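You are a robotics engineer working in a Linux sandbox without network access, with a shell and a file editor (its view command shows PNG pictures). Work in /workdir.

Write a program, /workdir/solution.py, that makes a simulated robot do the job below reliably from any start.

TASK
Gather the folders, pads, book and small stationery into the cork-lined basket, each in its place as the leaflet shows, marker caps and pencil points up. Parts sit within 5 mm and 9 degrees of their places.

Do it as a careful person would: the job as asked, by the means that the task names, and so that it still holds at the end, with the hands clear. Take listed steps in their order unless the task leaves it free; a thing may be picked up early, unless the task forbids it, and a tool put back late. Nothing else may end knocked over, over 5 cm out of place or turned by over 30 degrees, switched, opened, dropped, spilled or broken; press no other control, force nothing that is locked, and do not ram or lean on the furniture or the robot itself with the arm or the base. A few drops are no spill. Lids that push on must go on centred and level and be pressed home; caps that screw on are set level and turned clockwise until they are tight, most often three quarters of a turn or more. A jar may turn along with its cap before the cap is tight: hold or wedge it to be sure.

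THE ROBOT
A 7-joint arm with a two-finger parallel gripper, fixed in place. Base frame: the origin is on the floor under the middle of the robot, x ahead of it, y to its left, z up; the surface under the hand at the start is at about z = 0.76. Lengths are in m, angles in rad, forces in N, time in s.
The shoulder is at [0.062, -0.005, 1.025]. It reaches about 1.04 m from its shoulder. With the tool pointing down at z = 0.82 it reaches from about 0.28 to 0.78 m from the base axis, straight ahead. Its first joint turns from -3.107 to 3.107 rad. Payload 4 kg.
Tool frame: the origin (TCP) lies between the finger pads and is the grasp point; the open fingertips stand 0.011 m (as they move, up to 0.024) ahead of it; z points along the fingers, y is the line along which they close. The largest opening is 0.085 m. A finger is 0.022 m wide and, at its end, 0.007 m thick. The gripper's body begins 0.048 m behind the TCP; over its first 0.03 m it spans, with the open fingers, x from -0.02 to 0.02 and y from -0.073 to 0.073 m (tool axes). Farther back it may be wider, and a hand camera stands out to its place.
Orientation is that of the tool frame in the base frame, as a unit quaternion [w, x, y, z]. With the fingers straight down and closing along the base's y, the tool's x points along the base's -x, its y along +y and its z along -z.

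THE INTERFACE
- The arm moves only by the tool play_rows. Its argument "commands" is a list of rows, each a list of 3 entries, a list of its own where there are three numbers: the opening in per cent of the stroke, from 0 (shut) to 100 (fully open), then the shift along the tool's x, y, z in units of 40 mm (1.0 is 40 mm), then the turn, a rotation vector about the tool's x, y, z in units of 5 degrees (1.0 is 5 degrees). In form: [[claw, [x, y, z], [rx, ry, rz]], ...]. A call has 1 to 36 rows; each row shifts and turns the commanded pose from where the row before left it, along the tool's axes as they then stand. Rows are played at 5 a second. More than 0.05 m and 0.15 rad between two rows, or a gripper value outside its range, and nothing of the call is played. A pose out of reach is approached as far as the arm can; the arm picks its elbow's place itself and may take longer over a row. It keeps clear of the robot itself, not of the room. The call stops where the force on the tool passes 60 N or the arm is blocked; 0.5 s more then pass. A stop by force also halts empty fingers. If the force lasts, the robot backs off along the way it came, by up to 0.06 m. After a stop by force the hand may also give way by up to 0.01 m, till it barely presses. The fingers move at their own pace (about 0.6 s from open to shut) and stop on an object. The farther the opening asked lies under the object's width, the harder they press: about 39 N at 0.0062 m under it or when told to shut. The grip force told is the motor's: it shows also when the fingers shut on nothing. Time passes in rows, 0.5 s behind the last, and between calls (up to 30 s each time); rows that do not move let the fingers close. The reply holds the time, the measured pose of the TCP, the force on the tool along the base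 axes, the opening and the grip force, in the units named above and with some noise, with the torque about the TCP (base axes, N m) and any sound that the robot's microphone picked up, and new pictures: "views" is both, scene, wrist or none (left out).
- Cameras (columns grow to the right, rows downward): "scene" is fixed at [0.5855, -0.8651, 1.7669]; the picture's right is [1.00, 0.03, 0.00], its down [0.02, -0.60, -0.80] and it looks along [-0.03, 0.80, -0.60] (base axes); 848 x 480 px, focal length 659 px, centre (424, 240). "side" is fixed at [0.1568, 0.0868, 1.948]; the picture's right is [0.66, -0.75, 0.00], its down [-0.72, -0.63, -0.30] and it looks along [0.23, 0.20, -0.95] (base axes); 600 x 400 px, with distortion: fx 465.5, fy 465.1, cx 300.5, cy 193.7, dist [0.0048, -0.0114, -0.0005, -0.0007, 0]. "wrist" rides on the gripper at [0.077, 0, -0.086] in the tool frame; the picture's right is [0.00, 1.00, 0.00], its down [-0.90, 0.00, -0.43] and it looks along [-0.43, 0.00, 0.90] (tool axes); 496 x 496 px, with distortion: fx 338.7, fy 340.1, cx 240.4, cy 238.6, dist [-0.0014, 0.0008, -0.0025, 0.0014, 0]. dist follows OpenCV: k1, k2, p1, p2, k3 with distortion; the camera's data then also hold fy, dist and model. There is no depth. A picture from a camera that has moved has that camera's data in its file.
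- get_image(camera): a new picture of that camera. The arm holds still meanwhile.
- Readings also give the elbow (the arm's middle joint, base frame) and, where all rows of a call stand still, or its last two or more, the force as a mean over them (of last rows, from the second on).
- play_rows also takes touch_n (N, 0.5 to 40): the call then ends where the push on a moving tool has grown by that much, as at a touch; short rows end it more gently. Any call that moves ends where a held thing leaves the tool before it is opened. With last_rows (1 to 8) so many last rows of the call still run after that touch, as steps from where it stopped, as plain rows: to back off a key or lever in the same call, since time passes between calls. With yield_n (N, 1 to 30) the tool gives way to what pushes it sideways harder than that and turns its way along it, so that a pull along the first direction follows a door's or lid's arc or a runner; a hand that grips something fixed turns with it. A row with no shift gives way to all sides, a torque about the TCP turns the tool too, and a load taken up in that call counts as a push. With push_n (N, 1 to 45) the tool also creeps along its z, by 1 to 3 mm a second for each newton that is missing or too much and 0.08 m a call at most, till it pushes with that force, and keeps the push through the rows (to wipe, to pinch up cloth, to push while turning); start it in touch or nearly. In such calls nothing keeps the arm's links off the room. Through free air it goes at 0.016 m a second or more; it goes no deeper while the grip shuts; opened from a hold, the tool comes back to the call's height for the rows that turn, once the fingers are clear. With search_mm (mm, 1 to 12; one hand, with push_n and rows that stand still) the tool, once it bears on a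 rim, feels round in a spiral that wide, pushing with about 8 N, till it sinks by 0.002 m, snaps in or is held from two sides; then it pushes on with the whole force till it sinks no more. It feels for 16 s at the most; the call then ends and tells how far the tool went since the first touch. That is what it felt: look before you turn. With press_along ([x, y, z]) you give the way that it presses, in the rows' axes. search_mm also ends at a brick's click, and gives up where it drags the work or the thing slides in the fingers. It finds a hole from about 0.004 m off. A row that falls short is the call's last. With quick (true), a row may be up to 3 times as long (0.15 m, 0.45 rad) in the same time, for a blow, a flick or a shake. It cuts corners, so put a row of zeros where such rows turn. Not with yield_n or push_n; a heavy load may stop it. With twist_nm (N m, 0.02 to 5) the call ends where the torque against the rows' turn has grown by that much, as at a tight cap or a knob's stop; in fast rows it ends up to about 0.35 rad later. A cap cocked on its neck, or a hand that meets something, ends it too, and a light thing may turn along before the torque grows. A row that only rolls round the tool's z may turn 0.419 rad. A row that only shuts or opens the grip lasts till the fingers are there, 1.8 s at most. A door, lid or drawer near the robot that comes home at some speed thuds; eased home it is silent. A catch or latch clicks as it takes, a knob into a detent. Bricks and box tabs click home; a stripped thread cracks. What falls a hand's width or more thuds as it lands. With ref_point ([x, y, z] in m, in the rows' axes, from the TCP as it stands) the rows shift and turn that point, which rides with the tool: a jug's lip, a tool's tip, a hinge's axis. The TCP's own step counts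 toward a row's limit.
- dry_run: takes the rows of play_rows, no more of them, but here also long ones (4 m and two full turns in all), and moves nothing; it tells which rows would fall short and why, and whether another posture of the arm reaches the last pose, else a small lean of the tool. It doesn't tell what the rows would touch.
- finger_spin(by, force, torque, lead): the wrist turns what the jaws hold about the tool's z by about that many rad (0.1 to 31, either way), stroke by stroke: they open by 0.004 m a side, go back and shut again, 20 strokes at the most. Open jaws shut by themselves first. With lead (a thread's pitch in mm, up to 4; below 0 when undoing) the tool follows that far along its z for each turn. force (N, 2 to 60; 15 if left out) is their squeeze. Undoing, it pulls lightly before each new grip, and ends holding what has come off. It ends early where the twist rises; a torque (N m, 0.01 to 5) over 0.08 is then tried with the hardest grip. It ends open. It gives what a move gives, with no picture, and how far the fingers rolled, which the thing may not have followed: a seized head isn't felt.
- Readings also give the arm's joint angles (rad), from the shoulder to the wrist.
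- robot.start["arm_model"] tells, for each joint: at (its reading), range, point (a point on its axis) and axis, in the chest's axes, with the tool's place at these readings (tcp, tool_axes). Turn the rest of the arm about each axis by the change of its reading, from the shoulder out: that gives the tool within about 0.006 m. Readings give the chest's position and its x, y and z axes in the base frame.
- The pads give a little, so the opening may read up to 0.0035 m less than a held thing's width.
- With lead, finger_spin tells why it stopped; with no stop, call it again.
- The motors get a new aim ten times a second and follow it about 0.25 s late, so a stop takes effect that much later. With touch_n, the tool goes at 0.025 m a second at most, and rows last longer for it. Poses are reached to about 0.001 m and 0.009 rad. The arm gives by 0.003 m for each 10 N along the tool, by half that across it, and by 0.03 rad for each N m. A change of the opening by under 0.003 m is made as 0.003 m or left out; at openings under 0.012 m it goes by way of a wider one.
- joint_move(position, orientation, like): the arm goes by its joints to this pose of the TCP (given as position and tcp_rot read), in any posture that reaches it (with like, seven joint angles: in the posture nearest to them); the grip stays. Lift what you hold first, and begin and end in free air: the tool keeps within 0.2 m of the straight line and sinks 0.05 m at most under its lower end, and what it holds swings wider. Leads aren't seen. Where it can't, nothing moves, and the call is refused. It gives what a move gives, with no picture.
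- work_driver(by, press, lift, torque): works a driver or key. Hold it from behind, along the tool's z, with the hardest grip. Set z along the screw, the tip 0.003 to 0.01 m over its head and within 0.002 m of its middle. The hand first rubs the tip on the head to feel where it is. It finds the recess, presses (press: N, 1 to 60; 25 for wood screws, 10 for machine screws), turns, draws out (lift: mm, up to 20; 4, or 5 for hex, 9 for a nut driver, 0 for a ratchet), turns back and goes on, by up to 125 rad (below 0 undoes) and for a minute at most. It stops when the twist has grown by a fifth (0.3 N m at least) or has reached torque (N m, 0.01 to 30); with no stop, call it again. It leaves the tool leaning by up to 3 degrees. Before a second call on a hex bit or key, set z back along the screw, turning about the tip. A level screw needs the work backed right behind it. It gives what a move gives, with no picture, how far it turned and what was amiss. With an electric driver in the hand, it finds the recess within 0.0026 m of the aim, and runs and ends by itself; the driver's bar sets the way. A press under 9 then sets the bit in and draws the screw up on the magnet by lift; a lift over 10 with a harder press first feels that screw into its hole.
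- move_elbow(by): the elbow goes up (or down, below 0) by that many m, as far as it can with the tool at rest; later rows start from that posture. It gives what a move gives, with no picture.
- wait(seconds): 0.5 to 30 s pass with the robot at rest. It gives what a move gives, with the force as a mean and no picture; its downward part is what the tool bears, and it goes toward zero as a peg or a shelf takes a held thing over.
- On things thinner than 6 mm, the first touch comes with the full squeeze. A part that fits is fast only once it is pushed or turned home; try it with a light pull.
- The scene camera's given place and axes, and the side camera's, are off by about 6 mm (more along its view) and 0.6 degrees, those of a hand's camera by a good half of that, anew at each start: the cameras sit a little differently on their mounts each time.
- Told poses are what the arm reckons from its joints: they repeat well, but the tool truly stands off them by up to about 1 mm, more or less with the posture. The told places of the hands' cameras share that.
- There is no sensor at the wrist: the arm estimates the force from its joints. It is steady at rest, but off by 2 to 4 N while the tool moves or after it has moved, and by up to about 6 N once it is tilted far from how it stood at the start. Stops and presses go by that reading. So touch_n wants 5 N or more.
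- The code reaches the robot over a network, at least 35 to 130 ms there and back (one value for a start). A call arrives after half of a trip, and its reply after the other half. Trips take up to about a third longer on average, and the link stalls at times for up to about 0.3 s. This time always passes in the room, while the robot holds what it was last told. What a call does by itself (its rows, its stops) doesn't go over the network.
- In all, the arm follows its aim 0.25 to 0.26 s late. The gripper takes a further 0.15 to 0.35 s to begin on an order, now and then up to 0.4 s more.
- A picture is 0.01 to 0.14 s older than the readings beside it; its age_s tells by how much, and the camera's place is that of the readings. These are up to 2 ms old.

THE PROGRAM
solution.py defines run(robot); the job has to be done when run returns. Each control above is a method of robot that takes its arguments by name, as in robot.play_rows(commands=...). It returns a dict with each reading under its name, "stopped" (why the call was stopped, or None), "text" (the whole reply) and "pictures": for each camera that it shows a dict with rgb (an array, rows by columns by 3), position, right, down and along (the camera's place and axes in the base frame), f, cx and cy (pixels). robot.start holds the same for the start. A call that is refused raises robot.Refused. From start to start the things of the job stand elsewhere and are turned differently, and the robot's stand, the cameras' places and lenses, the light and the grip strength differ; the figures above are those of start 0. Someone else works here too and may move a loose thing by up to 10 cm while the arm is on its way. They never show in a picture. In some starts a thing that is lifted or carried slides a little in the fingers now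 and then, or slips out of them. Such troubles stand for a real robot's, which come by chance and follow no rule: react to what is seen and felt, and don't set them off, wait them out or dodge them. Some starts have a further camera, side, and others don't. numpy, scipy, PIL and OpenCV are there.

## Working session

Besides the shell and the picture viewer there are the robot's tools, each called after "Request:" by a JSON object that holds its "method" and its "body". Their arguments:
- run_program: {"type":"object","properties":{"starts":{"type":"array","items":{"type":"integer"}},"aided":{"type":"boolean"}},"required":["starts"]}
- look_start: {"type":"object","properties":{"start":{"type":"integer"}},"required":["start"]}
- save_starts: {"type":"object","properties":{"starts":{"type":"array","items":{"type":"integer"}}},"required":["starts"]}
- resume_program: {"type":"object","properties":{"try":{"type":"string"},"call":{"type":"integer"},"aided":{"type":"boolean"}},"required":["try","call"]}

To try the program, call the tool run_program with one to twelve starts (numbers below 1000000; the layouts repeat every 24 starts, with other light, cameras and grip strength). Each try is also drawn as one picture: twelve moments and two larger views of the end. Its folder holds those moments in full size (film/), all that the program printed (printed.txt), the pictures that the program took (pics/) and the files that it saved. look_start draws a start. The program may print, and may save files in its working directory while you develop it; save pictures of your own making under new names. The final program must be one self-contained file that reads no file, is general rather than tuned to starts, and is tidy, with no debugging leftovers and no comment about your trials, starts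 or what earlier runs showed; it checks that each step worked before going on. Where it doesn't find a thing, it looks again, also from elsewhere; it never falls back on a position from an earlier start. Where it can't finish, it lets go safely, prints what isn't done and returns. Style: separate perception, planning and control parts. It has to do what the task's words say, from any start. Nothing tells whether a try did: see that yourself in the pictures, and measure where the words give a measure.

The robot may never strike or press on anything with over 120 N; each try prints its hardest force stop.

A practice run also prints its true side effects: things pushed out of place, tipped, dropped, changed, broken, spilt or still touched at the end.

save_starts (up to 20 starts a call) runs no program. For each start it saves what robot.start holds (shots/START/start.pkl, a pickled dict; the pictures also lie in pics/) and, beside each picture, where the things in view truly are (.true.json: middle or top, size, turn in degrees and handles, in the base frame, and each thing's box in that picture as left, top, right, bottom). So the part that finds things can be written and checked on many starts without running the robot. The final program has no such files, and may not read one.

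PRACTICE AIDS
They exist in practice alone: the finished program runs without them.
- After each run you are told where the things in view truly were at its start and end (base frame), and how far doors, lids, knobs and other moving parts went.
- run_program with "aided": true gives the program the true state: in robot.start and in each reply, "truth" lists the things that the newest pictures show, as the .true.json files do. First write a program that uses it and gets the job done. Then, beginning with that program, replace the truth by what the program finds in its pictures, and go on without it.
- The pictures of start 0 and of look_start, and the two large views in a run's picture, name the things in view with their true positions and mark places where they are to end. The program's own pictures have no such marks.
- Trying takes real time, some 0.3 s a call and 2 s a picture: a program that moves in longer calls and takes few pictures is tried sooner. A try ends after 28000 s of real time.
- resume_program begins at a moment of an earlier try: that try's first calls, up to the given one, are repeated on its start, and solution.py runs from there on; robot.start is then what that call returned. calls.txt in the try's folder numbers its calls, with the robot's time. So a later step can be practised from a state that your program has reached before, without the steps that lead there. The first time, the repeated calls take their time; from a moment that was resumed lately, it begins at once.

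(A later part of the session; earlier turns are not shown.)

```bash
cd /workdir && cat dev/src/d3_scene.py dev/src/d4_grip.py
```

```text
# ======================================================================================
# Perception: where the things are
# ======================================================================================

ON_TABLE = (0.01, 0.01, 1e-4, 1e-4, 1e-4, 0.15)
ASKEW = (0.01, 0.01, 0.003, 0.05, 0.05, 0.15)
ALL_ROUND = np.arange(0, 360, 2) * DEG


class Scene:
    """What is known of the things' poses, by fixture name or by part."""

    def __init__(self):
        self.at = {}
        self.placed = set()

    def seat(self, part):
        return self.at["basket"] @ part.seat

    def offset(self, part):
        """How far a part's middle is from where it belongs."""
        middle = Z * part.size[2] / 2
        return np.linalg.norm(carry(self.at[part], middle) - carry(self.seat(part), middle))

    def move(self, thing, frame):
        """Notes a thing's new pose; what stands in it goes along."""
        for part in [part for part in STEPS if self.holder(part) == thing]:
            self.at[part] = frame @ inverse(self.at[thing]) @ self.at[part]
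        self.at[thing] = frame

    def holder(self, part):
        """The fixture in which the part stands, if any."""
        if part in self.placed:
            return "basket"
        fixture = "pen rest" if part.kind == "pen" else "rack"
        if part.home is not None and part in self.at and fixture in self.at:
            middle = Z * part.size[2] / 2
            if np.linalg.norm(carry(self.at[part], middle) - carry(self.at[fixture] @ part.home, middle)) < 0.03:
                return fixture
        return None

    def boxes(self, without=()):
        found = []
        for thing, frame in self.at.items():
            if thing not in without:
                found += [box.at(frame) for box in (FIXTURES[thing] if isinstance(thing, str) else thing.bodies)]
        return found

    def hiders(self, without=()):
        """The boxes that may hide a thing from the camera."""
        return [box for box in self.boxes(without) if box.name != "rail"]


def points_inside(piece):
    corners = piece.corners[np.linspace(0, len(piece.corners) - 1, 12).astype(int)]
    middle = piece.corners.mean(0)
    return np.vstack([middle + share * (corners - middle) for share in (0.3, 0.7)])


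def points_round(low, high, height, count=6):
    """Points on a level rectangle."""
    xs, ys = np.linspace(low[0], high[0], count), np.linspace(low[1], high[1], count)
    return np.array([(x, y, height) for x in xs for y in ys if x in xs[[0, -1]] or y in ys[[0, -1]]])


def colour_marks(part, frame):
    """Marks for a part's colours, and against the same colours before and behind it."""
    marks = []
    for piece in part.shape.pieces:
        inside = points_inside(piece)
        if part in RACKED:  # only their tops can be seen
            inside[:, 2] = np.maximum(inside[:, 2], part.size[2] - (0.03 if piece.colour != "white" else 0))
        inside = carry(frame, inside)
        beside = np.vstack([inside[::2] + Y * 0.016, inside[1::2] - Y * 0.016])
        marks += [(piece.colour, 1, inside), (piece.colour, -0.7, beside)]
    return marks


def best_of(fits):
    return max(fits, key=lambda fit: fit.support * min(1, fit.count / 40), default=Fit(np.eye(4), 0, 0))


def best_fit(shape, guesses, views, freedom, hiders=lambda guess: (), reaches=(8, 4, 2), **options):
    return best_of(fit_shape(shape, guess, views, freedom, hiders(guess), reaches, **options) for guess in guesses)


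def search_basket(scene, views, centre, reach, yaws=ALL_ROUND):
    """Finds the basket by the pattern of the pockets in its cork, and by what stands in it."""
    patterns = [Pattern([], [], BASKET.borders)]
    for kinds in (("flat",), ("pack", "small"), ("pen",)):
        empty = [part for part in STEPS if part.kind in kinds and part not in scene.placed]
        patterns += [pockets(empty)] if empty else []
    marks = []
    for pattern in patterns:
        edges = pattern.outline(None, 0.02)
        marks += [(RELIEF, side, edges.points - side * 4 * MM * edges.normals) for side in (1, -1)]
    for part in scene.placed:
        marks += [(colour, weight / 4, points) for colour, weight, points in colour_marks(part, part.seat)]
    guesses = [frame for _, frame in scan(views, marks, np.r_[centre[:2], CORK_TOP], reach, yaws, keep=6)]

    def contents(guess):
        return [body.at(guess @ part.seat).grown(2 * MM) for part in scene.placed for body in part.bodies]

    return best_fit(BASKET, guesses, views, (0.01, 0.01, 0.0005 if scene.placed else 0.005, 0.002, 0.002, 0.05), contents)


def calibrate(views, basket):
    """The error of the camera's mount, from views of the basket; also gives the basket's pose."""
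    step = np.zeros(12)
    for reach in (10, 5, 2, 2):
        for view in views:
            view.adjust(twist(step[:6]), (1, 1, 1))
        sightings = [find_edges(view, BASKET, basket @ twist(step[6:]), reach) for view in views]

        def misses(trial):
            frame, mount = basket @ twist(trial[6:]), twist(trial[:6])
            return np.concatenate([s.misses(frame, s.view.told @ mount) for s in sightings])

        weights = np.concatenate([s.weights for s in sightings])
        freedom = [0.03] * 3 + [0.06] * 3 + [0.05, 0.05, 0.02, 0.003, 0.003, 0.1]
        step = solve_robustly(misses, weights, freedom, max(0.7, reach / 4), step)
    support = np.sum(np.abs(misses(step)) < 1) / max(1, sum(s.expected for s in sightings))
    return twist(step[:6]), Fit(basket @ twist(step[6:]), support, len(weights))


def colour_gains(views, basket):
    """Factors for red, green and blue that give the cork its usual colour."""
    edges = Pattern(BASKET.rectangles).outline(None, 0.01)
    cork = carry(basket, edges.points - 4 * MM * edges.normals)
    samples = []
    for view in views:
        pixels = view.project(cork)
        samples.append(view.sample(view.raw, pixels[None])[0][view.shows(pixels)])
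    return CORK_RGB / np.median(np.vstack(samples), axis=0)


def search_holder(fixture, parts, views, centre, reach, yaws):
    """Finds the rack or the pen rest by the parts that are still in it."""
    marks = [mark for part in parts for mark in colour_marks(part, part.home)]
    guesses = [frame for _, frame in scan(views, marks, np.r_[centre[:2], TABLE], reach, yaws, keep=4)]

    def members(guess):
        bodies = [body.grown(-0.4 * MM).at(guess @ part.home) for part in parts for body in part.bodies]
        return bodies + [FIXTURES["rack"][0].at(guess)] if fixture == "rack" else []

    return best_fit(Assembly((part.shape, part.home) for part in parts), guesses, views, ON_TABLE, members)


def search_leaflet(views, centre, reach, yaws):
    def border(inset):
        sheet = points_round((-0.21 + inset, inset), (0.21 - inset, 0.3 - inset), 0, 9)
        return carry(LEAFLET_LEAN, sheet[:, [0, 2, 1]])

    marks = [("paper", 1, border(6 * MM)), ("paper", -1, border(-10 * MM))]
    guesses = [frame for _, frame in scan(views, marks, np.r_[centre[:2], TABLE], reach, yaws, step=6 * MM)]
    return best_fit(LEAFLET, guesses, views, (0.02, 0.02, 0.003, 0.02, 1e-4, 0.1), reaches=(14, 8, 4, 3))


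def search_part(scene, part, views, centre, reach, rest=np.eye(4), level=TABLE):
    """Finds a part that rests in the given way on a level surface."""
    piece = max(part.shape.pieces, key=lambda p: np.ptp(p.corners, axis=0).prod())
    corners = carry(rest, piece.corners)
    low, high, top = corners.min(0) - 7 * MM, corners.max(0) + 7 * MM, corners[:, 2].max()
    marks = [(p.colour, 1, carry(rest, points_inside(p))) for p in (part.shape.pieces if part.kind == "pen" else [piece])]
    marks.append((piece.colour, -1, points_round(low, high, top * 0.8)))
    if piece.colour == "orange":  # much like the table, but brighter
        lid, ring = points_round(low / 4, high / 4, top, 3), points_round(low, high, top)
        marks += [(key, sign, points) for key in ("bright orange", RELIEF) for sign, points in ((1, lid), (-1, ring))]
    if rest[2, 2] < 0.9:
        yaws = np.arange(0, 360, 4) * DEG
    else:
        yaws = np.arange(0, 360 / max(part.turns, 2), 10) * DEG if part.turns else [0.0]
    others, bodies = Boxes(scene.boxes(without=[part, "pen rest"])), Boxes(part.bodies)
    places = [frame @ rest for _, frame in scan(views, marks, np.r_[centre[:2], level], reach, yaws, keep=8)]
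    guesses = [frame for frame in places if bodies.gap_to(others, frame) > -4 * MM][:4]
    if part.turns == 1 and rest[2, 2] > 0.9:
        guesses += [frame @ turn(Z * np.pi) for frame in guesses]
    freedom = ASKEW if part.kind == "pen" else ON_TABLE
    return best_fit(part.shape, guesses, views, freedom, lambda guess: scene.hiders([part]), pivot=inverse(rest))


def search_dropped(scene, part, views, centre):
    """Finds a part that may have been moved or may have fallen, standing or lying."""
    middle, lying = pose(-Z * part.size[2] / 2), pose(Z * part.size[1] / 2)
    rests = [] if part.kind == "pen" else [np.eye(4)]
    rests += [lying @ turn(X * side * np.pi / 2) @ middle for side in ((1, -1) if part.turns == 1 else (1,))]
    levels = [TABLE]
    for fixture, level in (("basket", CORK_TOP), ("pen rest", TABLE + 0.018), ("rack", TABLE + 0.035)):
        if fixture in scene.at and Boxes(FIXTURES[fixture]).distances(carry(inverse(scene.at[fixture]), [centre])).min() < 0.06:
            levels.append(level)
    fits = [search_part(scene, part, views, centre, 0.2, rest, level) for rest in rests for level in levels]
    return best_of(fits)


def track_basket(scene, views):
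    """The basket's pose, if the views show it about where it was."""
    hiders = [box.grown(1.5 * MM) for box in scene.hiders(without=["basket"])]
    return fit_shape(BASKET, scene.at["basket"], views, (0.003, 0.003, 0.0005, 0.001, 0.001, 0.01), hiders, (6, 3, 2))


def track_part(scene, part, views):
    """A part's pose, if the views show it about where it was; a stapler may turn out to point the other way."""
    frame, guesses, pivot = scene.at[part], [scene.at[part]], np.eye(4)
    if scene.holder(part) == "rack":
        freedom = (0.001, 0.005, 0.0003, 2 * DEG, 1e-4, 0.1)
    elif frame[2, 2] < 0.9:
        freedom, pivot = ON_TABLE, pose(Z * part.size[2] / 2, frame[:3, :3].T)
    else:
        freedom = (0.005, 0.005, 0.0003, 1e-4, 1e-4, 0.1 if part.turns else 1e-4)
        guesses += [frame @ turn(Z * np.pi)] if part.kind == "small" and part.turns == 1 else []
    return best_fit(part.shape, guesses, views, freedom, lambda guess: scene.hiders([part]), (14, 7, 3, 2),
                    pivot=pivot, leniency=0.3)


def track_seated(scene, part, views):
    """The pose of a part in its pocket, where a slender one may lean."""
    pivot, leans = pose(Z * part.depth / 2), [0 * Z]
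    freedom = (0.0015, 0.0015, 0.0005, 0.01, 0.01, 0.03 if part.turns else 1e-4)
    if part.kind == "flat":
        leans += [X * lean * DEG for lean in (-4, -2, 2, 4)]
        freedom = (0.0015, 0.0007, 0.0003, 0.03, 0.002, 0.01)
    elif part.kind == "pen":
        leans += [rot(Z * heading * DEG) @ X * 4 * DEG for heading in range(0, 360, 45)]
        freedom = (0.001, 0.001, 0.0003, 0.03, 0.03, 1e-4)
    guesses = [scene.seat(part) @ pivot @ turn(lean) @ inverse(pivot) for lean in leans]
    return best_fit(part.shape, guesses, views, freedom, lambda guess: scene.hiders([part]), (10, 5, 2),
                    pivot=pivot, leniency=0.3)


def facing(views, point, count=2):
    """The views that have a point nearest to their middle."""
    return sorted(views, key=lambda view: np.linalg.norm(view.project(point) - view.centre))[:count]


class Imprint:
    """The edges that a part shows just after it is gripped. Later views tell by them how it has slid since."""

    FREEDOM = (0.006, 0.0005, 0.006, 0.005, 0.07, 0.005)  # along the tool's axes: it stays flat on the pads

    def __init__(self, part, view, hold):
        frame = view.tool @ hold
        eye = carry(inverse(frame), view.eye)
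        mask = view.covered([body.grown(1.5 * MM).at(frame) for body in part.bodies])
        strength, normals = view.contrast(0.8)
        rows, columns = np.nonzero(mask & view.free & (strength > 4))
        pixels, normals, strength = np.c_[columns, rows].astype(float), normals[rows, columns], strength[rows, columns]
        before, after = (view.sample(view.contrast(0.8)[0], (pixels + side * normals)[None])[0] for side in (-1, 1))
        ridge = (strength >= before) & (strength > after)
        pixels += normals * (0.5 * (before - after) / np.minimum(before - 2 * strength + after, -1e-6))[:, None]
        crosswise = np.abs(normals[:, 1]) > 0.6
        chosen = np.concatenate([spread_over(np.flatnonzero(ridge & group), 150) for group in (crosswise, ~crosswise)])
        pixels, normals = pixels[chosen], normals[chosen]

        axes = (inverse(frame) @ view.frame)[:3, :3].T
        rays = view.rays(pixels) @ axes
        depths = np.arange(0.03, 0.45, 1 * MM)
        gaps = Boxes(part.bodies).distances((eye + rays[:, None] * depths[:, None]).reshape(-1, 3)).min(1)
        points = eye + rays * depths[np.argmin(gaps.reshape(len(rays), -1), axis=1), None]
        normals = np.c_[normals, np.zeros(len(normals))]
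        self.edges = Outline(points, np.cross(normals, Z) @ axes, normals @ axes, np.full(len(points), EDGE, object))
        self.crosswise = crosswise[chosen]
        self.contact = inverse(hold) @ pose(Z * 0.012)

    def outline(self, eye, spacing):
        return self.edges

    def agreement(self, view, frames, blur):
        """How well the edges, with the part at each of these poses, lie on those of a view."""
        total = 0
        for group, way in ((self.crosswise, 1), (~self.crosswise, 0)):
            points = self.edges.points[spread_over(np.flatnonzero(group), 60)]
            strength, normals = view.contrast(blur)
            merit = np.float32(strength / (strength + 8 / blur) * np.abs(normals[..., way])) * view.free
            if len(points):
                placed = points @ frames[:, :3, :3].transpose(0, 2, 1) + frames[:, None, :3, 3]
                total = total + view.sample(merit, view.project(placed)).mean(1)
        return total

    def track(self, view, hold):
        """The part's pose in the tool frame now."""
        steps = np.array(list(itertools.product(*[np.arange(-14, 15)] * 3)))
        sizes = np.array([0.7 * MM, 0.8 * MM, 0.5 * DEG])
        slides = np.tile(np.eye(4), (len(steps), 1, 1))
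        slides[:, :3, :3] = Rotation.from_rotvec(np.outer(steps[:, 2] * sizes[2], Y)).as_matrix()
        slides[:, [0, 2], 3] = steps[:, :2] * sizes[:2]
        frames = view.tool @ hold @ self.contact @ slides @ inverse(self.contact)
        penalty = 0.004 * np.linalg.norm(steps, axis=1)
        scores = self.agreement(view, frames, 1.6) - penalty
        fits = []
        for _ in range(4):
            best = np.argmax(scores)
            fit = fit_shape(self, frames[best], [view], self.FREEDOM, (), (3, 2, 1.5), self.contact, 1)
            fits.append((self.agreement(view, fit.frame[None], 0.8)[0] - penalty[best], fit))
            scores[np.abs(steps - steps[best]).max(1) <= 3] = -np.inf
        fit = max(fits, key=lambda pair: pair[0])[1]
        return Fit(inverse(view.tool) @ fit.frame, fit.support, fit.count)


def spread_over(items, count):
    """At most so many of the items, evenly picked."""
    return items[np.linspace(0, len(items) - 1, min(count, len(items))).astype(int)]


def track_along(part, view, frame):
    """The pose of a gripped folder or pad that stands square, but anywhere along its width."""
    width, thickness, height = part.size / MM
    shape = part.shape if len(part.shape.pieces) == 1 else Shape(block("paper", width, thickness - 0.3, (0, height)))
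    freedom, top = (0.002, 0.0005, 0.0005, 0.003, 0.002, 0.003), pose(Z * part.size[2])
    fits = [fit_shape(shape, frame @ pose(X * shift), [view], freedom, (), (5, 2.5, 1.5), top, 0.3)
            for shift in np.arange(-20, 21, 2) * MM]
    return max(fits, key=lambda fit: fit.support)
```

```bash
cd /workdir && cat dev/src/e_planning.py dev/src/f_control.py
```

```text
# ======================================================================================
# Planning
# ======================================================================================

ROOM = [
    Box.spanning((-1, 2), (-2, 2), (0, TABLE), "table"),
    Box.spanning((-0.02, 0.14), (-0.08, 0.08), (0, 1.12), "robot"),
    *MAST,
]
UNSEEN = Box.spanning((-1, 2), (-2, 2), (0, TABLE + 0.27), "unseen")  # as high as the tallest thing of the job
SUPPORTS = ("table", "cork", "rim", "rack", "pen rest", "rail")
STAND_OFF = 0.075  # from where the last look is taken before a grasp
HOVER = 0.012  # of a part's foot over the cork
RETREAT = 0.055
BERTH = 0.018  # kept round the hand and its load while the arm swings


@dataclass
class Grasp:
    tool: np.ndarray  # in the part's frame
    width: float
    cost: float

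    @property
    def wide(self):
        return min(self.width + 0.014, FULL_OPENING)

    @property
    def ajar(self):
        return max(self.width + 0.006, 0.013)


def make_grasp(tip, approach, camera_side, width, cost):
    """The grasp with the fingertips at a point, pointing one way, with the camera towards the given side."""
    across = unit(camera_side - approach * (approach @ camera_side))
    axes = np.array([across, np.cross(approach, across), approach]).T
    return Grasp(pose(tip - approach * fingertip(width), axes), width, cost)


def tipped(towards, degrees, start=-Z):
    return start * np.cos(degrees * DEG) + towards * np.sin(degrees * DEG)


def grasps(part):
    """The ways to hold a part."""
    width, thickness, height = part.size
    found = []
    if part.kind == "flat":  # by the top edge, with a top corner in the camera's sight
        for side, tilt, bite in itertools.product((1, -1), range(-40, 41, 10), (0.024, 0.018, 0.013)):
            approach = tipped(side * X, tilt)
            tip = np.array([side * max(0, width / 2 - 0.066), 0, height]) + bite * approach
            cost = abs(tilt - 5) / 15 + (0.024 - bite) * 150 + (side < 0)
            found.append(make_grasp(tip, approach, side * X, thickness, cost))
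    elif part.kind == "pack":  # by the blister's sides, in front of the card
        for side, tilt in itertools.product((-1, 1), range(20, 61, 5)):
            tip = Y * (0.005 - 0.011 * np.cos(tilt * DEG)) + Z * (part.depth + 0.003 + 0.011 * np.sin(tilt * DEG))
            cost = abs(tilt - 30) / 15 + (side > 0)
            found.append(make_grasp(tip, tipped(Y, tilt), side * Y, part.bodies[1].size[0], cost))
    elif part.kind == "pen":  # across, with the camera over the end that goes up
        for tilt, (along, cost) in itertools.product(range(0, 36, 5), ((0.02, 0), (0.059, 2))):
            approach = tipped(-Z, tilt, X)
            tip = Z * (height / 2 + along) + approach * 7.5 * MM
            found.append(make_grasp(tip, approach, Z, thickness, cost + abs(tilt - 25) / 10))
    else:  # from above, across its thickness or, if that fits, along its width
        ways = [(X, thickness, 0)] + ([(Y, width, 4)] if thickness < width < FULL_OPENING - 0.012 else [])
        for (axis, span, cost), side in itertools.product(ways, (1, -1) if part.turns == 1 else (1,)):
            for tilt, bite in itertools.product(range(-30, 31, 10), (0.025, 0.02, 0.016, 0.013)):
                approach = tipped(side * axis, tilt)
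                tip = Z * (height - bite / 2) + approach * bite / 2
                if bite >= 0.02 or not cost:
                    found.append(make_grasp(tip, approach, side * axis, span, cost + abs(tilt) / 15 + (0.025 - bite) * 200))
    return sorted(found, key=lambda grasp: grasp.cost)


def spins(part):
    """The turns about its z that leave a part looking the same."""
    return [turn(Z * angle) for angle in np.linspace(0, 2 * np.pi, part.turns or 24, endpoint=False)]


def takes(part, frame, grasp):
    """Where the tool may be, in the part's frame, to get that grasp, with the costs.

    The hand may lean sideways a little on a loose part: the part then turns to lie flat between the pads.
    """
    if not part.turns and frame[2, 2] < 0.9:
        down = frame[:3, :3].T @ -Z
        rolls = np.array([0, 10, -10, 20, -20]) * DEG
        return [(abs(roll) * 6, turn(Z * (np.arctan2(down[1], down[0]) + roll)) @ grasp.tool) for roll in rolls]
    contact = pose(Z * (fingertip(grasp.width) - 5 * MM))
    rolls = np.array([0, 7, -7, 14, -14] if part.kind == "small" and part.turns else [0]) * DEG
    return [(abs(roll) * 20, spin @ grasp.tool @ contact @ turn(X * roll) @ inverse(contact))
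            for roll in rolls for spin in spins(part)]


def releases(part):
    """Poses in the basket at which a part may be let go, with their costs: seated, a little short, or leaning."""
    found = []
    for short in np.array([0, 2, 4, 6, 9, 12, 15, 18]) * MM:
        if part.depth - short >= (0.005 if part.kind == "small" else 0.02):
            found.append((short * 200, pose(Z * short)))
    if part.turns == 1 and part.kind != "flat":
        for lean, sunk in itertools.product(np.arange(4, 25, 2) * DEG, np.array([16, 13, 10, 8, 6.5, 5, 4]) * MM):
            fits = part.size[1] * np.cos(lean) + sunk * np.tan(lean) < part.mouth[3] - 2 * MM
            if fits and part.depth / 3 < sunk < part.depth:
                foot = Y * sunk * np.tan(lean) / 2 + Z * (part.depth - sunk + part.size[1] / 2 * np.sin(lean))
                found.append((lean / DEG / 6 + (part.depth - sunk) * 300, pose(foot, rot(X * lean))))
    return sorted(((cost, part.seat @ end @ spin) for cost, end in found for spin in spins(part)), key=lambda o: o[0])


def cheapest(options, extra_cost, bound=np.inf):
    """The best of (cost, option) pairs in rising order, once each one's extra cost is added."""
    best = (bound, None)
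    for cost, option in options:
        if cost >= best[0]:
            break
        best = min(best, (cost + extra_cost(option), option), key=lambda pair: pair[0])
    return best


@dataclass
class Plan:
    grasp: Grasp
    take: np.ndarray  # the tool's pose in the part's frame before the fingers close
    release: np.ndarray  # the part's pose in the basket when it is let go
    lift: float
    cost: float


class Planner:
    """Chooses grasps and ways that keep the arm, the hand and its load clear of everything known."""

    def __init__(self, kinematics, scene):
        self.kinematics, self.scene = kinematics, scene
        self.surveyed = False

    def obstacles(self, without=(), supports=True):
        boxes = ROOM + self.scene.boxes(without) + ([] if self.surveyed else [UNSEEN])
        return Boxes([box for box in boxes if supports or box.name not in SUPPORTS])

    def follow(self, poses, joints):
        """The joint angles at the end of a path of poses, or None if it leaves the arm's reach."""
        for tool in poses:
            joints = self.kinematics.solve(tool, joints) if joints is not None else None
        return joints

    def station_cost(self, tools, hand, obstacles):
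        """What it costs to go through these poses, for narrow gaps and a strained arm; infinite if impossible."""
        room = Boxes.WIDE
        for tool in tools:
            room = min(room, hand.gap_to(obstacles, tool))
            if room < 0.5 * MM:
                return np.inf
        joints = self.kinematics.posture(tools[0])
        strain = 0
        for tool in tools:
            joints = self.follow([tool], joints)
            if joints is None:
                return np.inf
            room = min(room, self.kinematics.clearance(joints, obstacles) - 0.01)
            strain = max(strain, self.kinematics.strain(joints))
        return np.inf if room < 0.5 * MM else strain + 8 * max(0, 1 - room / (5 * MM)) ** 2

    def plans(self, part):
        """Ways to take a part from where it is to its seat, the best first."""
        obstacles = self.obstacles(without=[part])
        here, basket = self.scene.at[part], self.scene.at["basket"]
        lift = {"rack": 0.045, "basket": part.depth + HOVER}.get(self.scene.holder(part), 0.03)
        ends, found = releases(part), []
        for grasp in grasps(part):
            found.sort(key=lambda plan: plan.cost)
            while found and found[0].cost <= grasp.cost:
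                yield found.pop(0)
            if Boxes(hand_boxes(grasp.width)[12:]).gap_to(Boxes(part.bodies), grasp.tool) < 3 * MM:
                continue
            wide, ajar = Boxes(hand_boxes(grasp.wide)), Boxes(hand_boxes(grasp.ajar))
            first, take = cheapest(takes(part, here, grasp),
                                   lambda tool: self.station_cost(self.taking(here @ tool, lift), wide, obstacles))
            if take is not None:
                last, end = cheapest(ends, lambda end: self.station_cost(
                    self.leaving(basket @ end @ grasp.tool, part.depth + HOVER), ajar, obstacles))
                if end is not None:
                    found.append(Plan(grasp, take, end, lift, grasp.cost + first + last))
        yield from sorted(found, key=lambda plan: plan.cost)

    def can_deliver(self, part, plan):
        lifted = shifted(self.scene.at[part] @ plan.take, Z * plan.lift)
        over = shifted(self.scene.at["basket"] @ plan.release @ plan.grasp.tool, Z * (part.depth + HOVER))
        joints = self.kinematics.posture(lifted)
        return joints is not None and any(self.routes(lifted, joints, over, plan.grasp.width, part, inverse(plan.grasp.tool)))

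    @staticmethod
    def taking(tool, lift):
        backs = [tool @ pose(-Z * back) for back in (0, 0.02, 0.045, STAND_OFF)]
        return backs + [shifted(tool, Z * lift / 2), shifted(tool, Z * lift)]

    @staticmethod
    def leaving(tool, rise):
        backs = [tool @ pose(-Z * back) for back in (0, 0.02, RETREAT)]
        return backs + [shifted(tool, Z * rise / 2), shifted(tool, Z * rise)]

    def routes(self, start, joints, goal, opening, part=None, hold=None):
        """Ways to a pose, the lowest first: straight up, across by the joints, straight down.

        Each is the pose at which to leave off rising and the (pose, joints) stages of the way across.
        """
        goal_joints = self.kinematics.posture(goal)
        if goal_joints is None:
            return
        moving = Boxes(hand_boxes(opening) + ([body.at(hold) for body in part.bodies] if part else []))
        obstacles = self.obstacles(without=[part])
        for height in TABLE + np.array([0, 0.09, 0.13, 0.18, 0.22, 0.245, 0.265, 0.3, 0.36]):
            ends = [list(itertools.islice(self.raised(*end, height, moving, obstacles), 2))
                    for end in ((start, joints), (goal, goal_joints))]
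            for (top, first), (over, last) in itertools.product(*ends):
                count = int(np.abs(last - first).max() / 0.04) + 2
                if all(self.is_free(q, moving, obstacles) for q in np.linspace(first, last, count)):
                    stages = np.linspace(first, last, int(np.abs(last - first)[:6].max() / 0.8) + 2)[1:-1]
                    yield top, [(self.kinematics.forward(q), q) for q in stages] + [(over, last)]
                    break

    def is_free(self, joints, moving, obstacles):
        return (moving.gap_to(obstacles, self.kinematics.forward(joints)) > BERTH
                and self.kinematics.clearance(joints, obstacles) > BERTH and np.isfinite(self.kinematics.strain(joints)))

    def raised(self, tool, joints, height, moving, obstacles):
        """Poses and joints after rising till all is above a height; drawn in or out, or tipped, where need be."""
        if moving.lowest(tool) >= height:
            yield tool, joints
            return
        least = min(moving.gap_to(obstacles, tool) - 0.5 * MM, 3 * MM)
        inwards = unit((self.kinematics.shoulder - tool[:3, 3]) * [1, 1, 0])
        edgewise = unit(np.cross(tool[:3, 1], Z))
        edgewise *= np.sign(edgewise @ inwards)
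        reaches = (0.05, 0.1, 0.15, 0.22, 0.3) if self.kinematics.stretch(tool) > 0.45 else (-0.06, -0.12)
        pulls = [0 * Z] + [way * reach for reach in reaches for way in (inwards, edgewise)]
        for tip, pull in itertools.product(np.array([0, 12, 24]) * DEG, pulls):
            top = pose(tool[:3, 3] + pull, rot(np.cross(Z, edgewise) * tip) @ tool[:3, :3])
            top = shifted(top, Z * (height - moving.lowest(top)))
            if self.kinematics.stretch(top) < max(0.72, self.kinematics.stretch(tool)):
                path = subdivide(tool, top, 0.02, 0.1)
                if moving.gap_to(obstacles, top) > BERTH and all(moving.gap_to(obstacles, step) > least for step in path):
                    last = self.follow(path, joints)
                    if last is not None:
                        yield top, last

    def outlooks(self, target, distance, heading=None, tilt=0):
        """Tool poses from which the camera looks at a point, the nearest to what was asked first."""
        heading = np.arctan2(target[1], target[0]) if heading is None else heading
        options = itertools.product((1, 1.2, 0.85, 1.45), (0, -12, 12, -25, -38), (0, 30, -30, 70, -70))
        hand, obstacles = Boxes(hand_boxes(FULL_OPENING)), self.obstacles()
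        for scale, more, aside in sorted(options, key=lambda o: abs(o[0] - 1) * 4 + abs(o[1]) / 15 + abs(o[2]) / 40):
            side = rot(Z * (heading + aside * DEG)) @ X
            along, right = tipped(-side, tilt + more), np.cross(side, Z)
            camera = pose(target - along * distance * scale, np.array([right, np.cross(along, right), along]).T)
            tool = camera @ inverse(CAMERA_MOUNT)
            if hand.gap_to(obstacles, tool) > 0.02 and self.kinematics.posture(tool) is not None:
                yield tool


# ======================================================================================
# Control
# ======================================================================================


TOUCH = 8.0  # newtons


class Trouble(Exception):
    """A step did not go as planned."""


class OutOfReach(Trouble):
    """The arm could not get to a pose."""


class Arm:
    """Moves the tool along poses and keeps the latest readings."""

    ROWS_A_CALL = 36
    ROW_SHIFT, ROW_TURN = 0.04, 5 * DEG
    BRISK, STEADY, GENTLE = (0.04, 0.12), (0.025, 0.075), (0.008, 0.03)  # length and angle of a row

    def __init__(self, robot):
        self.robot = robot
        self.kinematics = Kinematics(robot.start)
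        self.reading = robot.start
        self.aim = self.tool
        self.claw = 100.0

    @property
    def tool(self):
        w, x, y, z = self.reading["tcp_rot"]
        return pose(self.reading["position"], Rotation.from_quat([x, y, z, w]).as_matrix())

    @property
    def joints(self):
        return np.array(self.reading["joint angles"])

    @property
    def opening(self):
        return self.reading["grip_width"]

    @property
    def force(self):
        return np.array(self.reading["wrist_force"])

    def play(self, poses, rest=0, **options):
        """Plays one call's worth of poses. Returns why the arm stopped early, or None."""
        rows, last = [], self.aim
        for following in list(poses) + [poses[-1] if len(poses) else self.aim] * rest:
            step = inverse(last) @ following
            rows.append([self.claw, (step[:3, 3] / self.ROW_SHIFT).tolist(), (rotvec(step) / self.ROW_TURN).tolist()])
            last = following
        self.reading = self.robot.play_rows(commands=rows, **options)
        self.aim = self.tool if self.reading["stopped"] else last
        return self.reading["stopped"]

    def glide(self, path, pace=STEADY):
        """Follows a path through free air, easing in and out."""
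        path = [self.aim] + list(path)
        if len(path) == 2 and max(np.divide(gap(*path), pace)) < 0.01:
            return
        spans = [max(np.divide(gap(a, b), pace)) for a, b in zip(path, path[1:])]
        marks = np.r_[0, np.cumsum(spans)]
        calls = max(1, int(np.ceil(marks[-1] / (self.ROWS_A_CALL - 4))))
        share = marks[-1] / calls
        count = int(np.ceil(share)) + 2
        speeds = np.minimum(np.minimum(np.arange(count) + 1, count - np.arange(count)) / 3, 1)
        for call in range(calls):
            poses = []
            for mark in share * (call + np.cumsum(speeds) / speeds.sum()):
                k = min(np.searchsorted(marks, mark, side="right") - 1, len(spans) - 1)
                poses.append(between(path[k], path[k + 1], min(1, (mark - marks[k]) / max(spans[k], 1e-9))))
            stopped = self.play(poses, rest=1)
            distance, angle = gap(self.tool, self.aim)
            if stopped:
                raise Trouble(f"the arm was stopped ({stopped})")
            if distance > 6 * MM or angle > 2 * DEG:
                self.aim = self.tool
                raise OutOfReach("the arm fell short of its path")

    def feel(self, legs, touch):
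        """Follows (pose, row length) legs until the tool meets something. Returns why it stopped early, or None."""
        poses = []
        for end, length in legs:
            poses += subdivide(poses[-1] if poses else self.aim, end, length, self.GENTLE[1])
        for first in range(0, len(poses), self.ROWS_A_CALL - 1):
            if self.play(poses[first:first + self.ROWS_A_CALL - 1], rest=1, touch_n=touch):
                break
        return self.reading["stopped"]

    def swing(self, target, joints):
        """Goes to a pose by the joints, in the posture nearest to the given one."""
        x, y, z, w = Rotation.from_matrix(target[:3, :3]).as_quat()
        try:
            self.reading = self.robot.joint_move(
                position=target[:3, 3].tolist(), orientation=[w, x, y, z], like=np.asarray(joints).tolist()
            )
        except self.robot.Refused as refusal:
            raise OutOfReach(f"the arm refused a joint move ({refusal})") from refusal
        self.aim = self.tool if self.reading["stopped"] else target
        if self.reading["stopped"]:
            raise Trouble(f"the arm was stopped ({self.reading['stopped']})")

    def set_opening(self, opening):
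        self.claw = float(np.clip(100 * opening / FULL_OPENING, 0, 100))
        self.play([], rest=2)

    def picture(self, camera="wrist"):
        return self.robot.get_image(camera=camera)["pictures"][camera]
```

```bash
cd /workdir && cat dev/src/g_job.py; cat dev/rec.py; cat dev/build.py; cat dev/edit.py
```

```text
class Pilot:
    """Takes the hand about the scene along planned ways, and takes the pictures."""

    def __init__(self, arm, planner):
        self.arm, self.planner = arm, planner
        self.mount, self.gains = np.eye(4), (1, 1, 1)
        self.load = self.hold = None  # the part in the hand, and its pose in the tool frame

    def look(self):
        view = View(self.arm.picture(), self.arm.opening, self.mount, self.gains)
        self.arm.aim = view.tool
        return view

    def ways(self, goal):
        return self.planner.routes(self.arm.aim, self.arm.joints, goal, self.arm.opening, self.load, self.hold)

    def go_over(self, goal):
        """Goes to where the way down to a pose begins."""
        for tried in range(4):
            way = next(itertools.islice(self.ways(goal), tried, None), None)
            if way is None:
                break
            try:
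                self.arm.glide([way[0]])
                for target, joints in way[1]:
                    self.arm.swing(target, joints)
                return
            except OutOfReach as trouble:
                trace("reach", why=trouble)  #DEV
                continue
        raise Trouble("there is no free way")

    def lower(self, goal):
        if self.arm.feel([(goal, 0.02)], 1.5 * TOUCH):
            raise Trouble("the way down was not free")

    def go(self, goal):
        self.go_over(goal)
        self.lower(goal)

    def view_of(self, target, distance, heading=None, tilt=0):
        """A view of a point, as a list that is empty if the arm finds no place to look from."""
        for tool in itertools.islice(self.planner.outlooks(target, distance, heading, tilt), 6):
            if any(self.ways(tool)):
                self.go(tool)
                return [self.look()]
        return []


# ======================================================================================
# The job
# ======================================================================================

SURVEY = [(-0.38, 0.02), (-0.12, -0.18), (0.17, -0.18), (0.44, -0.15), (0.38, 0.1)]  # in the basket's frame
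WIDER_SURVEY = [(-0.35, -0.2), (0.6, -0.05), (0.3, -0.3), (-0.45, 0.2), (0.05, 0.25), (0.0, -0.3)]


class Scout:
    """Goes looking for things and notes them in the scene."""

    def __init__(self, pilot, scene):
        self.pilot, self.scene = pilot, scene

    def find_basket(self):
        for azimuth in np.array([20, -20, 55, 0, 40, -50, 85]) * DEG:
            centre = rot(Z * azimuth) @ X * 0.55 + Z * CORK_TOP
            views = self.pilot.view_of(centre, 0.5)
            found = search_basket(self.scene, views, centre, 0.25) if views else None
            if found and found.holds(0.75, 200) and self.calibrate(views, found.frame):
                return
        raise Trouble("the basket was not found")

    def calibrate(self, views, basket):
        """Learns the camera's mount and colour cast from views round the basket."""
        middle = basket[:3, 3]
        azimuth = np.arctan2(middle[1], middle[0])
        for roll in np.array([-90, 0, 90]) * DEG:
            self.pilot.go(pose((*middle[:2], TABLE + 0.31), rot(Z * (azimuth + roll)) @ TOOL_DOWN))
            views.append(self.pilot.look())
        views += self.pilot.view_of(middle, 0.4, azimuth + np.pi, 35)
        mount, found = calibrate(views, basket)
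        trace("calibrate", mount=np.r_[mount[:3, 3], rotvec(mount)] * 1000, fit=found)  #DEV
        if found.holds(0.75):
            self.pilot.mount, self.pilot.gains = mount, colour_gains(views, found.frame)
            self.scene.at["basket"] = found.frame
        return found.holds(0.75)

    def survey(self):
        basket, views = self.scene.at["basket"], []
        for spots in [SURVEY] + [[spot] for spot in WIDER_SURVEY]:
            for spot in spots:
                views += self.pilot.view_of(carry(basket, (*spot, 0)), 0.45)
            if self.find_things(views):
                break

    def find_things(self, views):
        """Searches the views for whatever is not known yet; tells whether all is known now."""
        scene, basket = self.scene, self.scene.at["basket"]
        for fixture, parts, side in (("rack", RACKED, -0.36), ("pen rest", PENS, 0.34)):
            if fixture not in scene.at:
                centre, yaws = carry(basket, X * side), yaw_of(basket) + np.arange(30, 151, 2) * DEG
                found = search_holder(fixture, parts, facing(views, centre), centre, 0.25, yaws)
                trace(fixture, fit=found)  #DEV
                if found.holds(0.4):
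                    scene.at[fixture] = found.frame
                    scene.at.update({part: found.frame @ part.home for part in parts})
        if "leaflet" not in scene.at:
            found = search_leaflet(views, carry(basket, (0.35, 0.2, 0)), 0.25, yaw_of(basket) + np.arange(-50, 51, 3) * DEG)
            trace("leaflet", fit=found)  #DEV
            if found.holds(0.7):
                scene.at["leaflet"] = found.frame
        for part in STEPS:
            if part.kind == "small" and part not in scene.at:
                found = search_part(scene, part, views, carry(basket, (0.1, -0.1, 0)), 0.55)
                trace(part.name, fit=found)  #DEV
                if found.holds(0.4, 40):
                    scene.at[part] = found.frame
        return len(scene.at) == len(STEPS) + len(FIXTURES)

    def find_again(self, part, centre):
        """Looks for a part, and for what it stands in, round where it was last known."""
        scene, views = self.scene, []
        holder = scene.holder(part)
        for aside in ((0, 0, 0), (0.07, 0.07, 0), (-0.07, -0.07, 0), (0.1, -0.1, 0), (-0.1, 0.1, 0)):
            views += self.pilot.view_of(centre + aside, 0.38)
            if holder:
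                parts = [other for other in STEPS if scene.holder(other) == holder]
                yaws = yaw_of(scene.at[holder]) + np.arange(-50, 51, 2) * DEG
                found = search_holder(holder, parts, views, scene.at[holder][:3, 3], 0.15, yaws)
            else:
                found = search_part(scene, part, views, centre, 0.2)
            trace(part.name, fit=found, was=scene.at.get(holder or part))  #DEV
            if found.holds(0.45, 50):
                scene.move(holder or part, found.frame)
                return
        raise Trouble("it was not found")

    def find_basket_again(self):
        scene, views = self.scene, []
        for aside in ((0, -0.05, 0), (0.1, -0.05, 0), (-0.1, -0.05, 0)):
            basket = scene.at["basket"]
            views += self.pilot.view_of(carry(basket, aside), 0.5)
            found = search_basket(scene, views, basket[:3, 3], 0.15, yaw_of(basket) + np.arange(-50, 51, 2) * DEG)
            trace("basket", fit=found, was=basket)  #DEV
            if found.holds(0.75, 150):
                scene.move("basket", found.frame)
                return
        raise Trouble("the basket was not found again")


class Job:
    ATTEMPTS = 4

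    def __init__(self, robot):
        self.arm, self.scene = Arm(robot), Scene()
        self.planner = Planner(self.arm.kinematics, self.scene)
        self.pilot = Pilot(self.arm, self.planner)
        self.scout = Scout(self.pilot, self.scene)

    def run(self):
        self.arm.glide([shifted(self.arm.aim, Z * max(0.01, TABLE + 0.39 - self.arm.aim[2, 3]))])
        self.scout.find_basket()
        self.scout.survey()
        self.planner.surveyed = True
        for part in STEPS:
            try:
                self.stow(part)
            except Trouble as trouble:
                print(f"{part.name}: {trouble}")
                if self.pilot.load:
                    return
        self.pilot.view_of(self.scene.at["basket"][:3, 3], 0.5)
        trace("==== end", job=self)  #DEV

    def stow(self, part):
        for _ in range(self.ATTEMPTS):
            trace("==== " + part.name, job=self)  #DEV
            try:
                if self.pilot.load is None:
                    plan = self.approach(part)
                    self.take(part, plan)
                self.bring(part, plan)
                self.insert(part, plan)
                self.let_go(part, plan)
                return
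            except Trouble as trouble:
                trace("TROUBLE", why=trouble)  #DEV
                self.arm.picture("scene")  #DEV
                self.recover(part)
        raise Trouble("it went wrong too often")

    def recover(self, part):
        if self.pilot.load and self.arm.opening > 3 * MM:
            self.arm.glide([shifted(self.arm.aim, Z * 0.02)])
            self.scout.find_basket_again()
            return
        if self.pilot.load:
            self.scene.at[part] = upright(*self.arm.tool[:2, 3], TABLE, 0)
            self.pilot.load = self.pilot.hold = None
            self.arm.set_opening(0.04)
            self.pilot.look()  #DEV
        if part not in self.scene.at:
            raise Trouble("it was not found")
        self.scout.find_again(part, carry(self.scene.at[part], Z * part.size[2] / 2))

    def choose(self, part):
        """The best plan for a part for which there are free ways."""
        for plan in itertools.islice(self.planner.plans(part) if part in self.scene.at else [], 40):
            stand_off = self.scene.at[part] @ plan.take @ pose(-Z * STAND_OFF)
            if any(self.pilot.ways(stand_off)) and self.planner.can_deliver(part, plan):
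                return plan, stand_off
        raise Trouble("there is no way to take it")

    def approach(self, part):
        """Brings the open hand before a part and makes sure of where the part is."""
        plan, stand_off = self.choose(part)
        trace("plan", cost=plan.cost, short=(plan.release[2, 3] + part.depth) * 1000, lean=np.degrees(np.arccos(plan.release[2, 2])))  #DEV
        self.pilot.go_over(stand_off)
        self.arm.set_opening(plan.grasp.wide)
        self.pilot.lower(stand_off)
        found = track_part(self.scene, part, [self.pilot.look()])
        trace("track", fit=found, was=self.scene.at[part])  #DEV
        if not found.holds(0.35):
            raise Trouble("it is not where it was")
        self.scene.at[part] = found.frame
        return plan

    def take(self, part, plan):
        tool = self.scene.at[part] @ plan.take
        self.arm.glide([tool @ pose(-Z * 0.05)])
        if self.arm.feel([(tool @ pose(-Z * 0.03), 0.01), (tool, 0.003)], TOUCH):
            self.arm.glide([tool @ pose(-Z * STAND_OFF)])
            raise Trouble("the fingers met something")
        self.arm.set_opening(0)
        trace("grip", width=self.arm.opening * 1000, want=plan.grasp.width * 1000, force=self.arm.force)  #DEV
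        if abs(self.arm.opening - plan.grasp.width) > 4.5 * MM:
            self.arm.set_opening(plan.grasp.wide)
            self.arm.glide([tool @ pose(-Z * STAND_OFF)])
            raise Trouble("the fingers did not close on it")
        self.pilot.load, self.pilot.hold = part, inverse(plan.grasp.tool)
        self.pilot.look()  #DEV
        del self.scene.at[part]
        self.arm.glide([shifted(tool, Z * plan.lift)], Arm.GENTLE)

    def over_seat(self, plan):
        """The tool's pose with the held part over its pocket."""
        end = self.scene.at["basket"] @ plan.release
        return shifted(end, Z * (self.scene.at["basket"][2, 3] + HOVER - end[2, 3])) @ inverse(self.pilot.hold)

    def bring(self, part, plan):
        self.pilot.go(self.over_seat(plan))
        for _ in range(3):
            view, hold = self.pilot.look(), self.pilot.hold
            basket = track_basket(self.scene, view, [body.at(view.tool @ hold).grown(MM) for body in part.bodies])
            trace("basket", fit=basket, was=self.scene.at["basket"])  #DEV
            if basket.count >= 100:
                if not basket.holds(0.6):
                    raise Trouble("the basket is not where it was")
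                self.scene.move("basket", basket.frame)
            goal = self.over_seat(plan)
            distance, angle = gap(goal @ hold, view.tool @ hold)
            self.arm.glide([goal], Arm.GENTLE)
            if distance < 3 * MM and angle < 2 * DEG:
                break

    def insert(self, part, plan):
        basket = self.scene.at["basket"]
        for offset in np.array([(0, 0), (0, 1), (0, -1), (2, 0), (-2, 0), (0, 2), (0, -2)]) * 1.3 * MM:
            aside = basket[:3, :2] @ offset
            over = shifted(self.over_seat(plan), aside)
            end = shifted(basket @ plan.release @ inverse(self.pilot.hold), aside + Z * 0.3 * MM)
            mouth = shifted(over, -Z * min(HOVER + 3 * MM, over[2, 3] - end[2, 3]))
            stopped = self.arm.feel([(shifted(over, -Z * (HOVER - 4 * MM)), 4 * MM), (mouth, MM), (end, 2 * MM)], TOUCH)
            sunk = basket[2, 3] - (self.arm.tool @ self.pilot.hold)[2, 3]
            trace("insert", offset=offset * 1000, sunk=sunk * 1000, force=self.arm.force, stopped=bool(stopped))  #DEV
            if not stopped or sunk > 6 * MM:
                return
            self.arm.glide([shifted(self.arm.aim, Z * 6 * MM)], Arm.GENTLE)
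        raise Trouble("it does not go into its pocket")

    def let_go(self, part, plan):
        self.arm.set_opening(plan.grasp.ajar)
        self.pilot.load = self.pilot.hold = None
        self.scene.at[part] = self.scene.seat(part)
        self.scene.placed.add(part)
        self.arm.glide([self.arm.aim @ pose(-Z * RETREAT)], Arm.GENTLE)
        view = self.pilot.look()
        found = fit_shape(part.shape, self.scene.at[part], [view], (0.002, 0.002, 0.01, 0.04, 0.02, 0.03), self.scene.hiders([part, "basket"]) + [FIXTURES["basket"][0].at(self.scene.at["basket"])], (14, 7, 3, 2))
        trace("seated", fit=found, was=self.scene.at[part])  #DEV


def run(robot):
    robot = Recorder(robot)  #DEV
    try:
        Job(robot).run()
    except Trouble as trouble:
        print(f"Not done: {trouble}.")
    finally:  #DEV
        robot.save()  #DEV
import pickle as _pickle, time as _time, copy as _copy, traceback as _tb
_T0=_time.time();_LOG=[];_LINES=[];_SNAP={}
class Recorder:
    def __init__(s,r): s._r=r; s.start=r.start; s.Refused=r.Refused; _LOG.clear();_LINES.clear();_SNAP.clear();_LOG.append(('start',{},s.strip(r.start)))
    def strip(s,o):
        o=dict(o)
        if o.get('pictures'): o['pictures']={k:dict(v,rgb=cv2.imencode('.png',np.asarray(v['rgb']))[1]) for k,v in o['pictures'].items()}
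        return o
    def __getattr__(s,n):
        f=getattr(s._r,n)
        def g(**k):
            try: o=f(**k)
            except s.Refused as e: _LOG.append((n,k,{'refused':str(e)}));trace('REFUSED',why=str(e));raise
            _LOG.append((n,k,s.strip(o)))
            if o.get('stopped'): trace('STOP',call=n,why=o['stopped'][:70],force=np.array(o['wrist_force']))
            return o
        return g
    def save(s):
        _pickle.dump(_LOG,open('rec.pkl','wb'));_pickle.dump(_SNAP,open('snap.pkl','wb'));open('trace.txt','w').write('\n'.join(_LINES)+'\n')
def _nm(k): return k if isinstance(k,str) else k.name
def trace(label,job=None,fit=None,was=None,**kw):
    n=len(_LOG)-1;t='%4d %s'%(n,label)
    if job is not None:
        _SNAP[n]=dict(at={_nm(k):v.copy() for k,v in job.scene.at.items()},placed=[p.name for p in job.scene.placed],mount=job.pilot.mount,gains=job.pilot.gains,claw=job.arm.claw,label=label)
        t+=' t=%.0f wall %.0f cpu %.0f'%(job.arm.reading['time'],_time.time()-_T0,_time.process_time())
    if fit is not None:
        _SNAP[(n,label)]=(fit.frame,was)
        t+=' sup %.2f n %d'%(fit.support,fit.count)
        if was is not None:
            d=inverse(was)@fit.frame;t+=' d %s r %s'%(' '.join('%.1f'%x for x in d[:3,3]*1000),' '.join('%.1f'%x for x in np.degrees(rotvec(d))))
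    for k,v in kw.items(): t+=' %s %s'%(k,' '.join('%.1f'%x for x in np.ravel(v)) if isinstance(v,(float,np.ndarray)) else str(v)[:70])
    _LINES.append(t)
import glob,sys,re
src=''.join(open(f).read() for f in sorted(glob.glob('/workdir/dev/src/*.py')))
devsrc=src.rstrip()+'\n\n\n'+open('/workdir/dev/rec.py').read()
def load_all(g): open('/workdir/dev/all.py','w').write(devsrc); exec(compile(devsrc,'/workdir/dev/all.py','exec'),g)
if __name__=='__main__':
    if sys.argv[1:]==['final']:
        open('/workdir/solution.py','w').write(''.join(l for l in src.splitlines(True) if not l.rstrip().endswith('#DEV')).rstrip()+'\n')
    else:
        open('/workdir/solution.py','w').write(devsrc+''.join('\n\n'+open(f).read() for f in sys.argv[1:]))
    open('/workdir/dev/all.py','w').write(devsrc)
def sub(p,*pairs):
    p='/workdir/dev/src/'+p+'.py';s=open(p).read()
    for a,b in pairs:
        assert a in s,(p,a);s=s.replace(a,b)
    open(p,'w').write(s)
```

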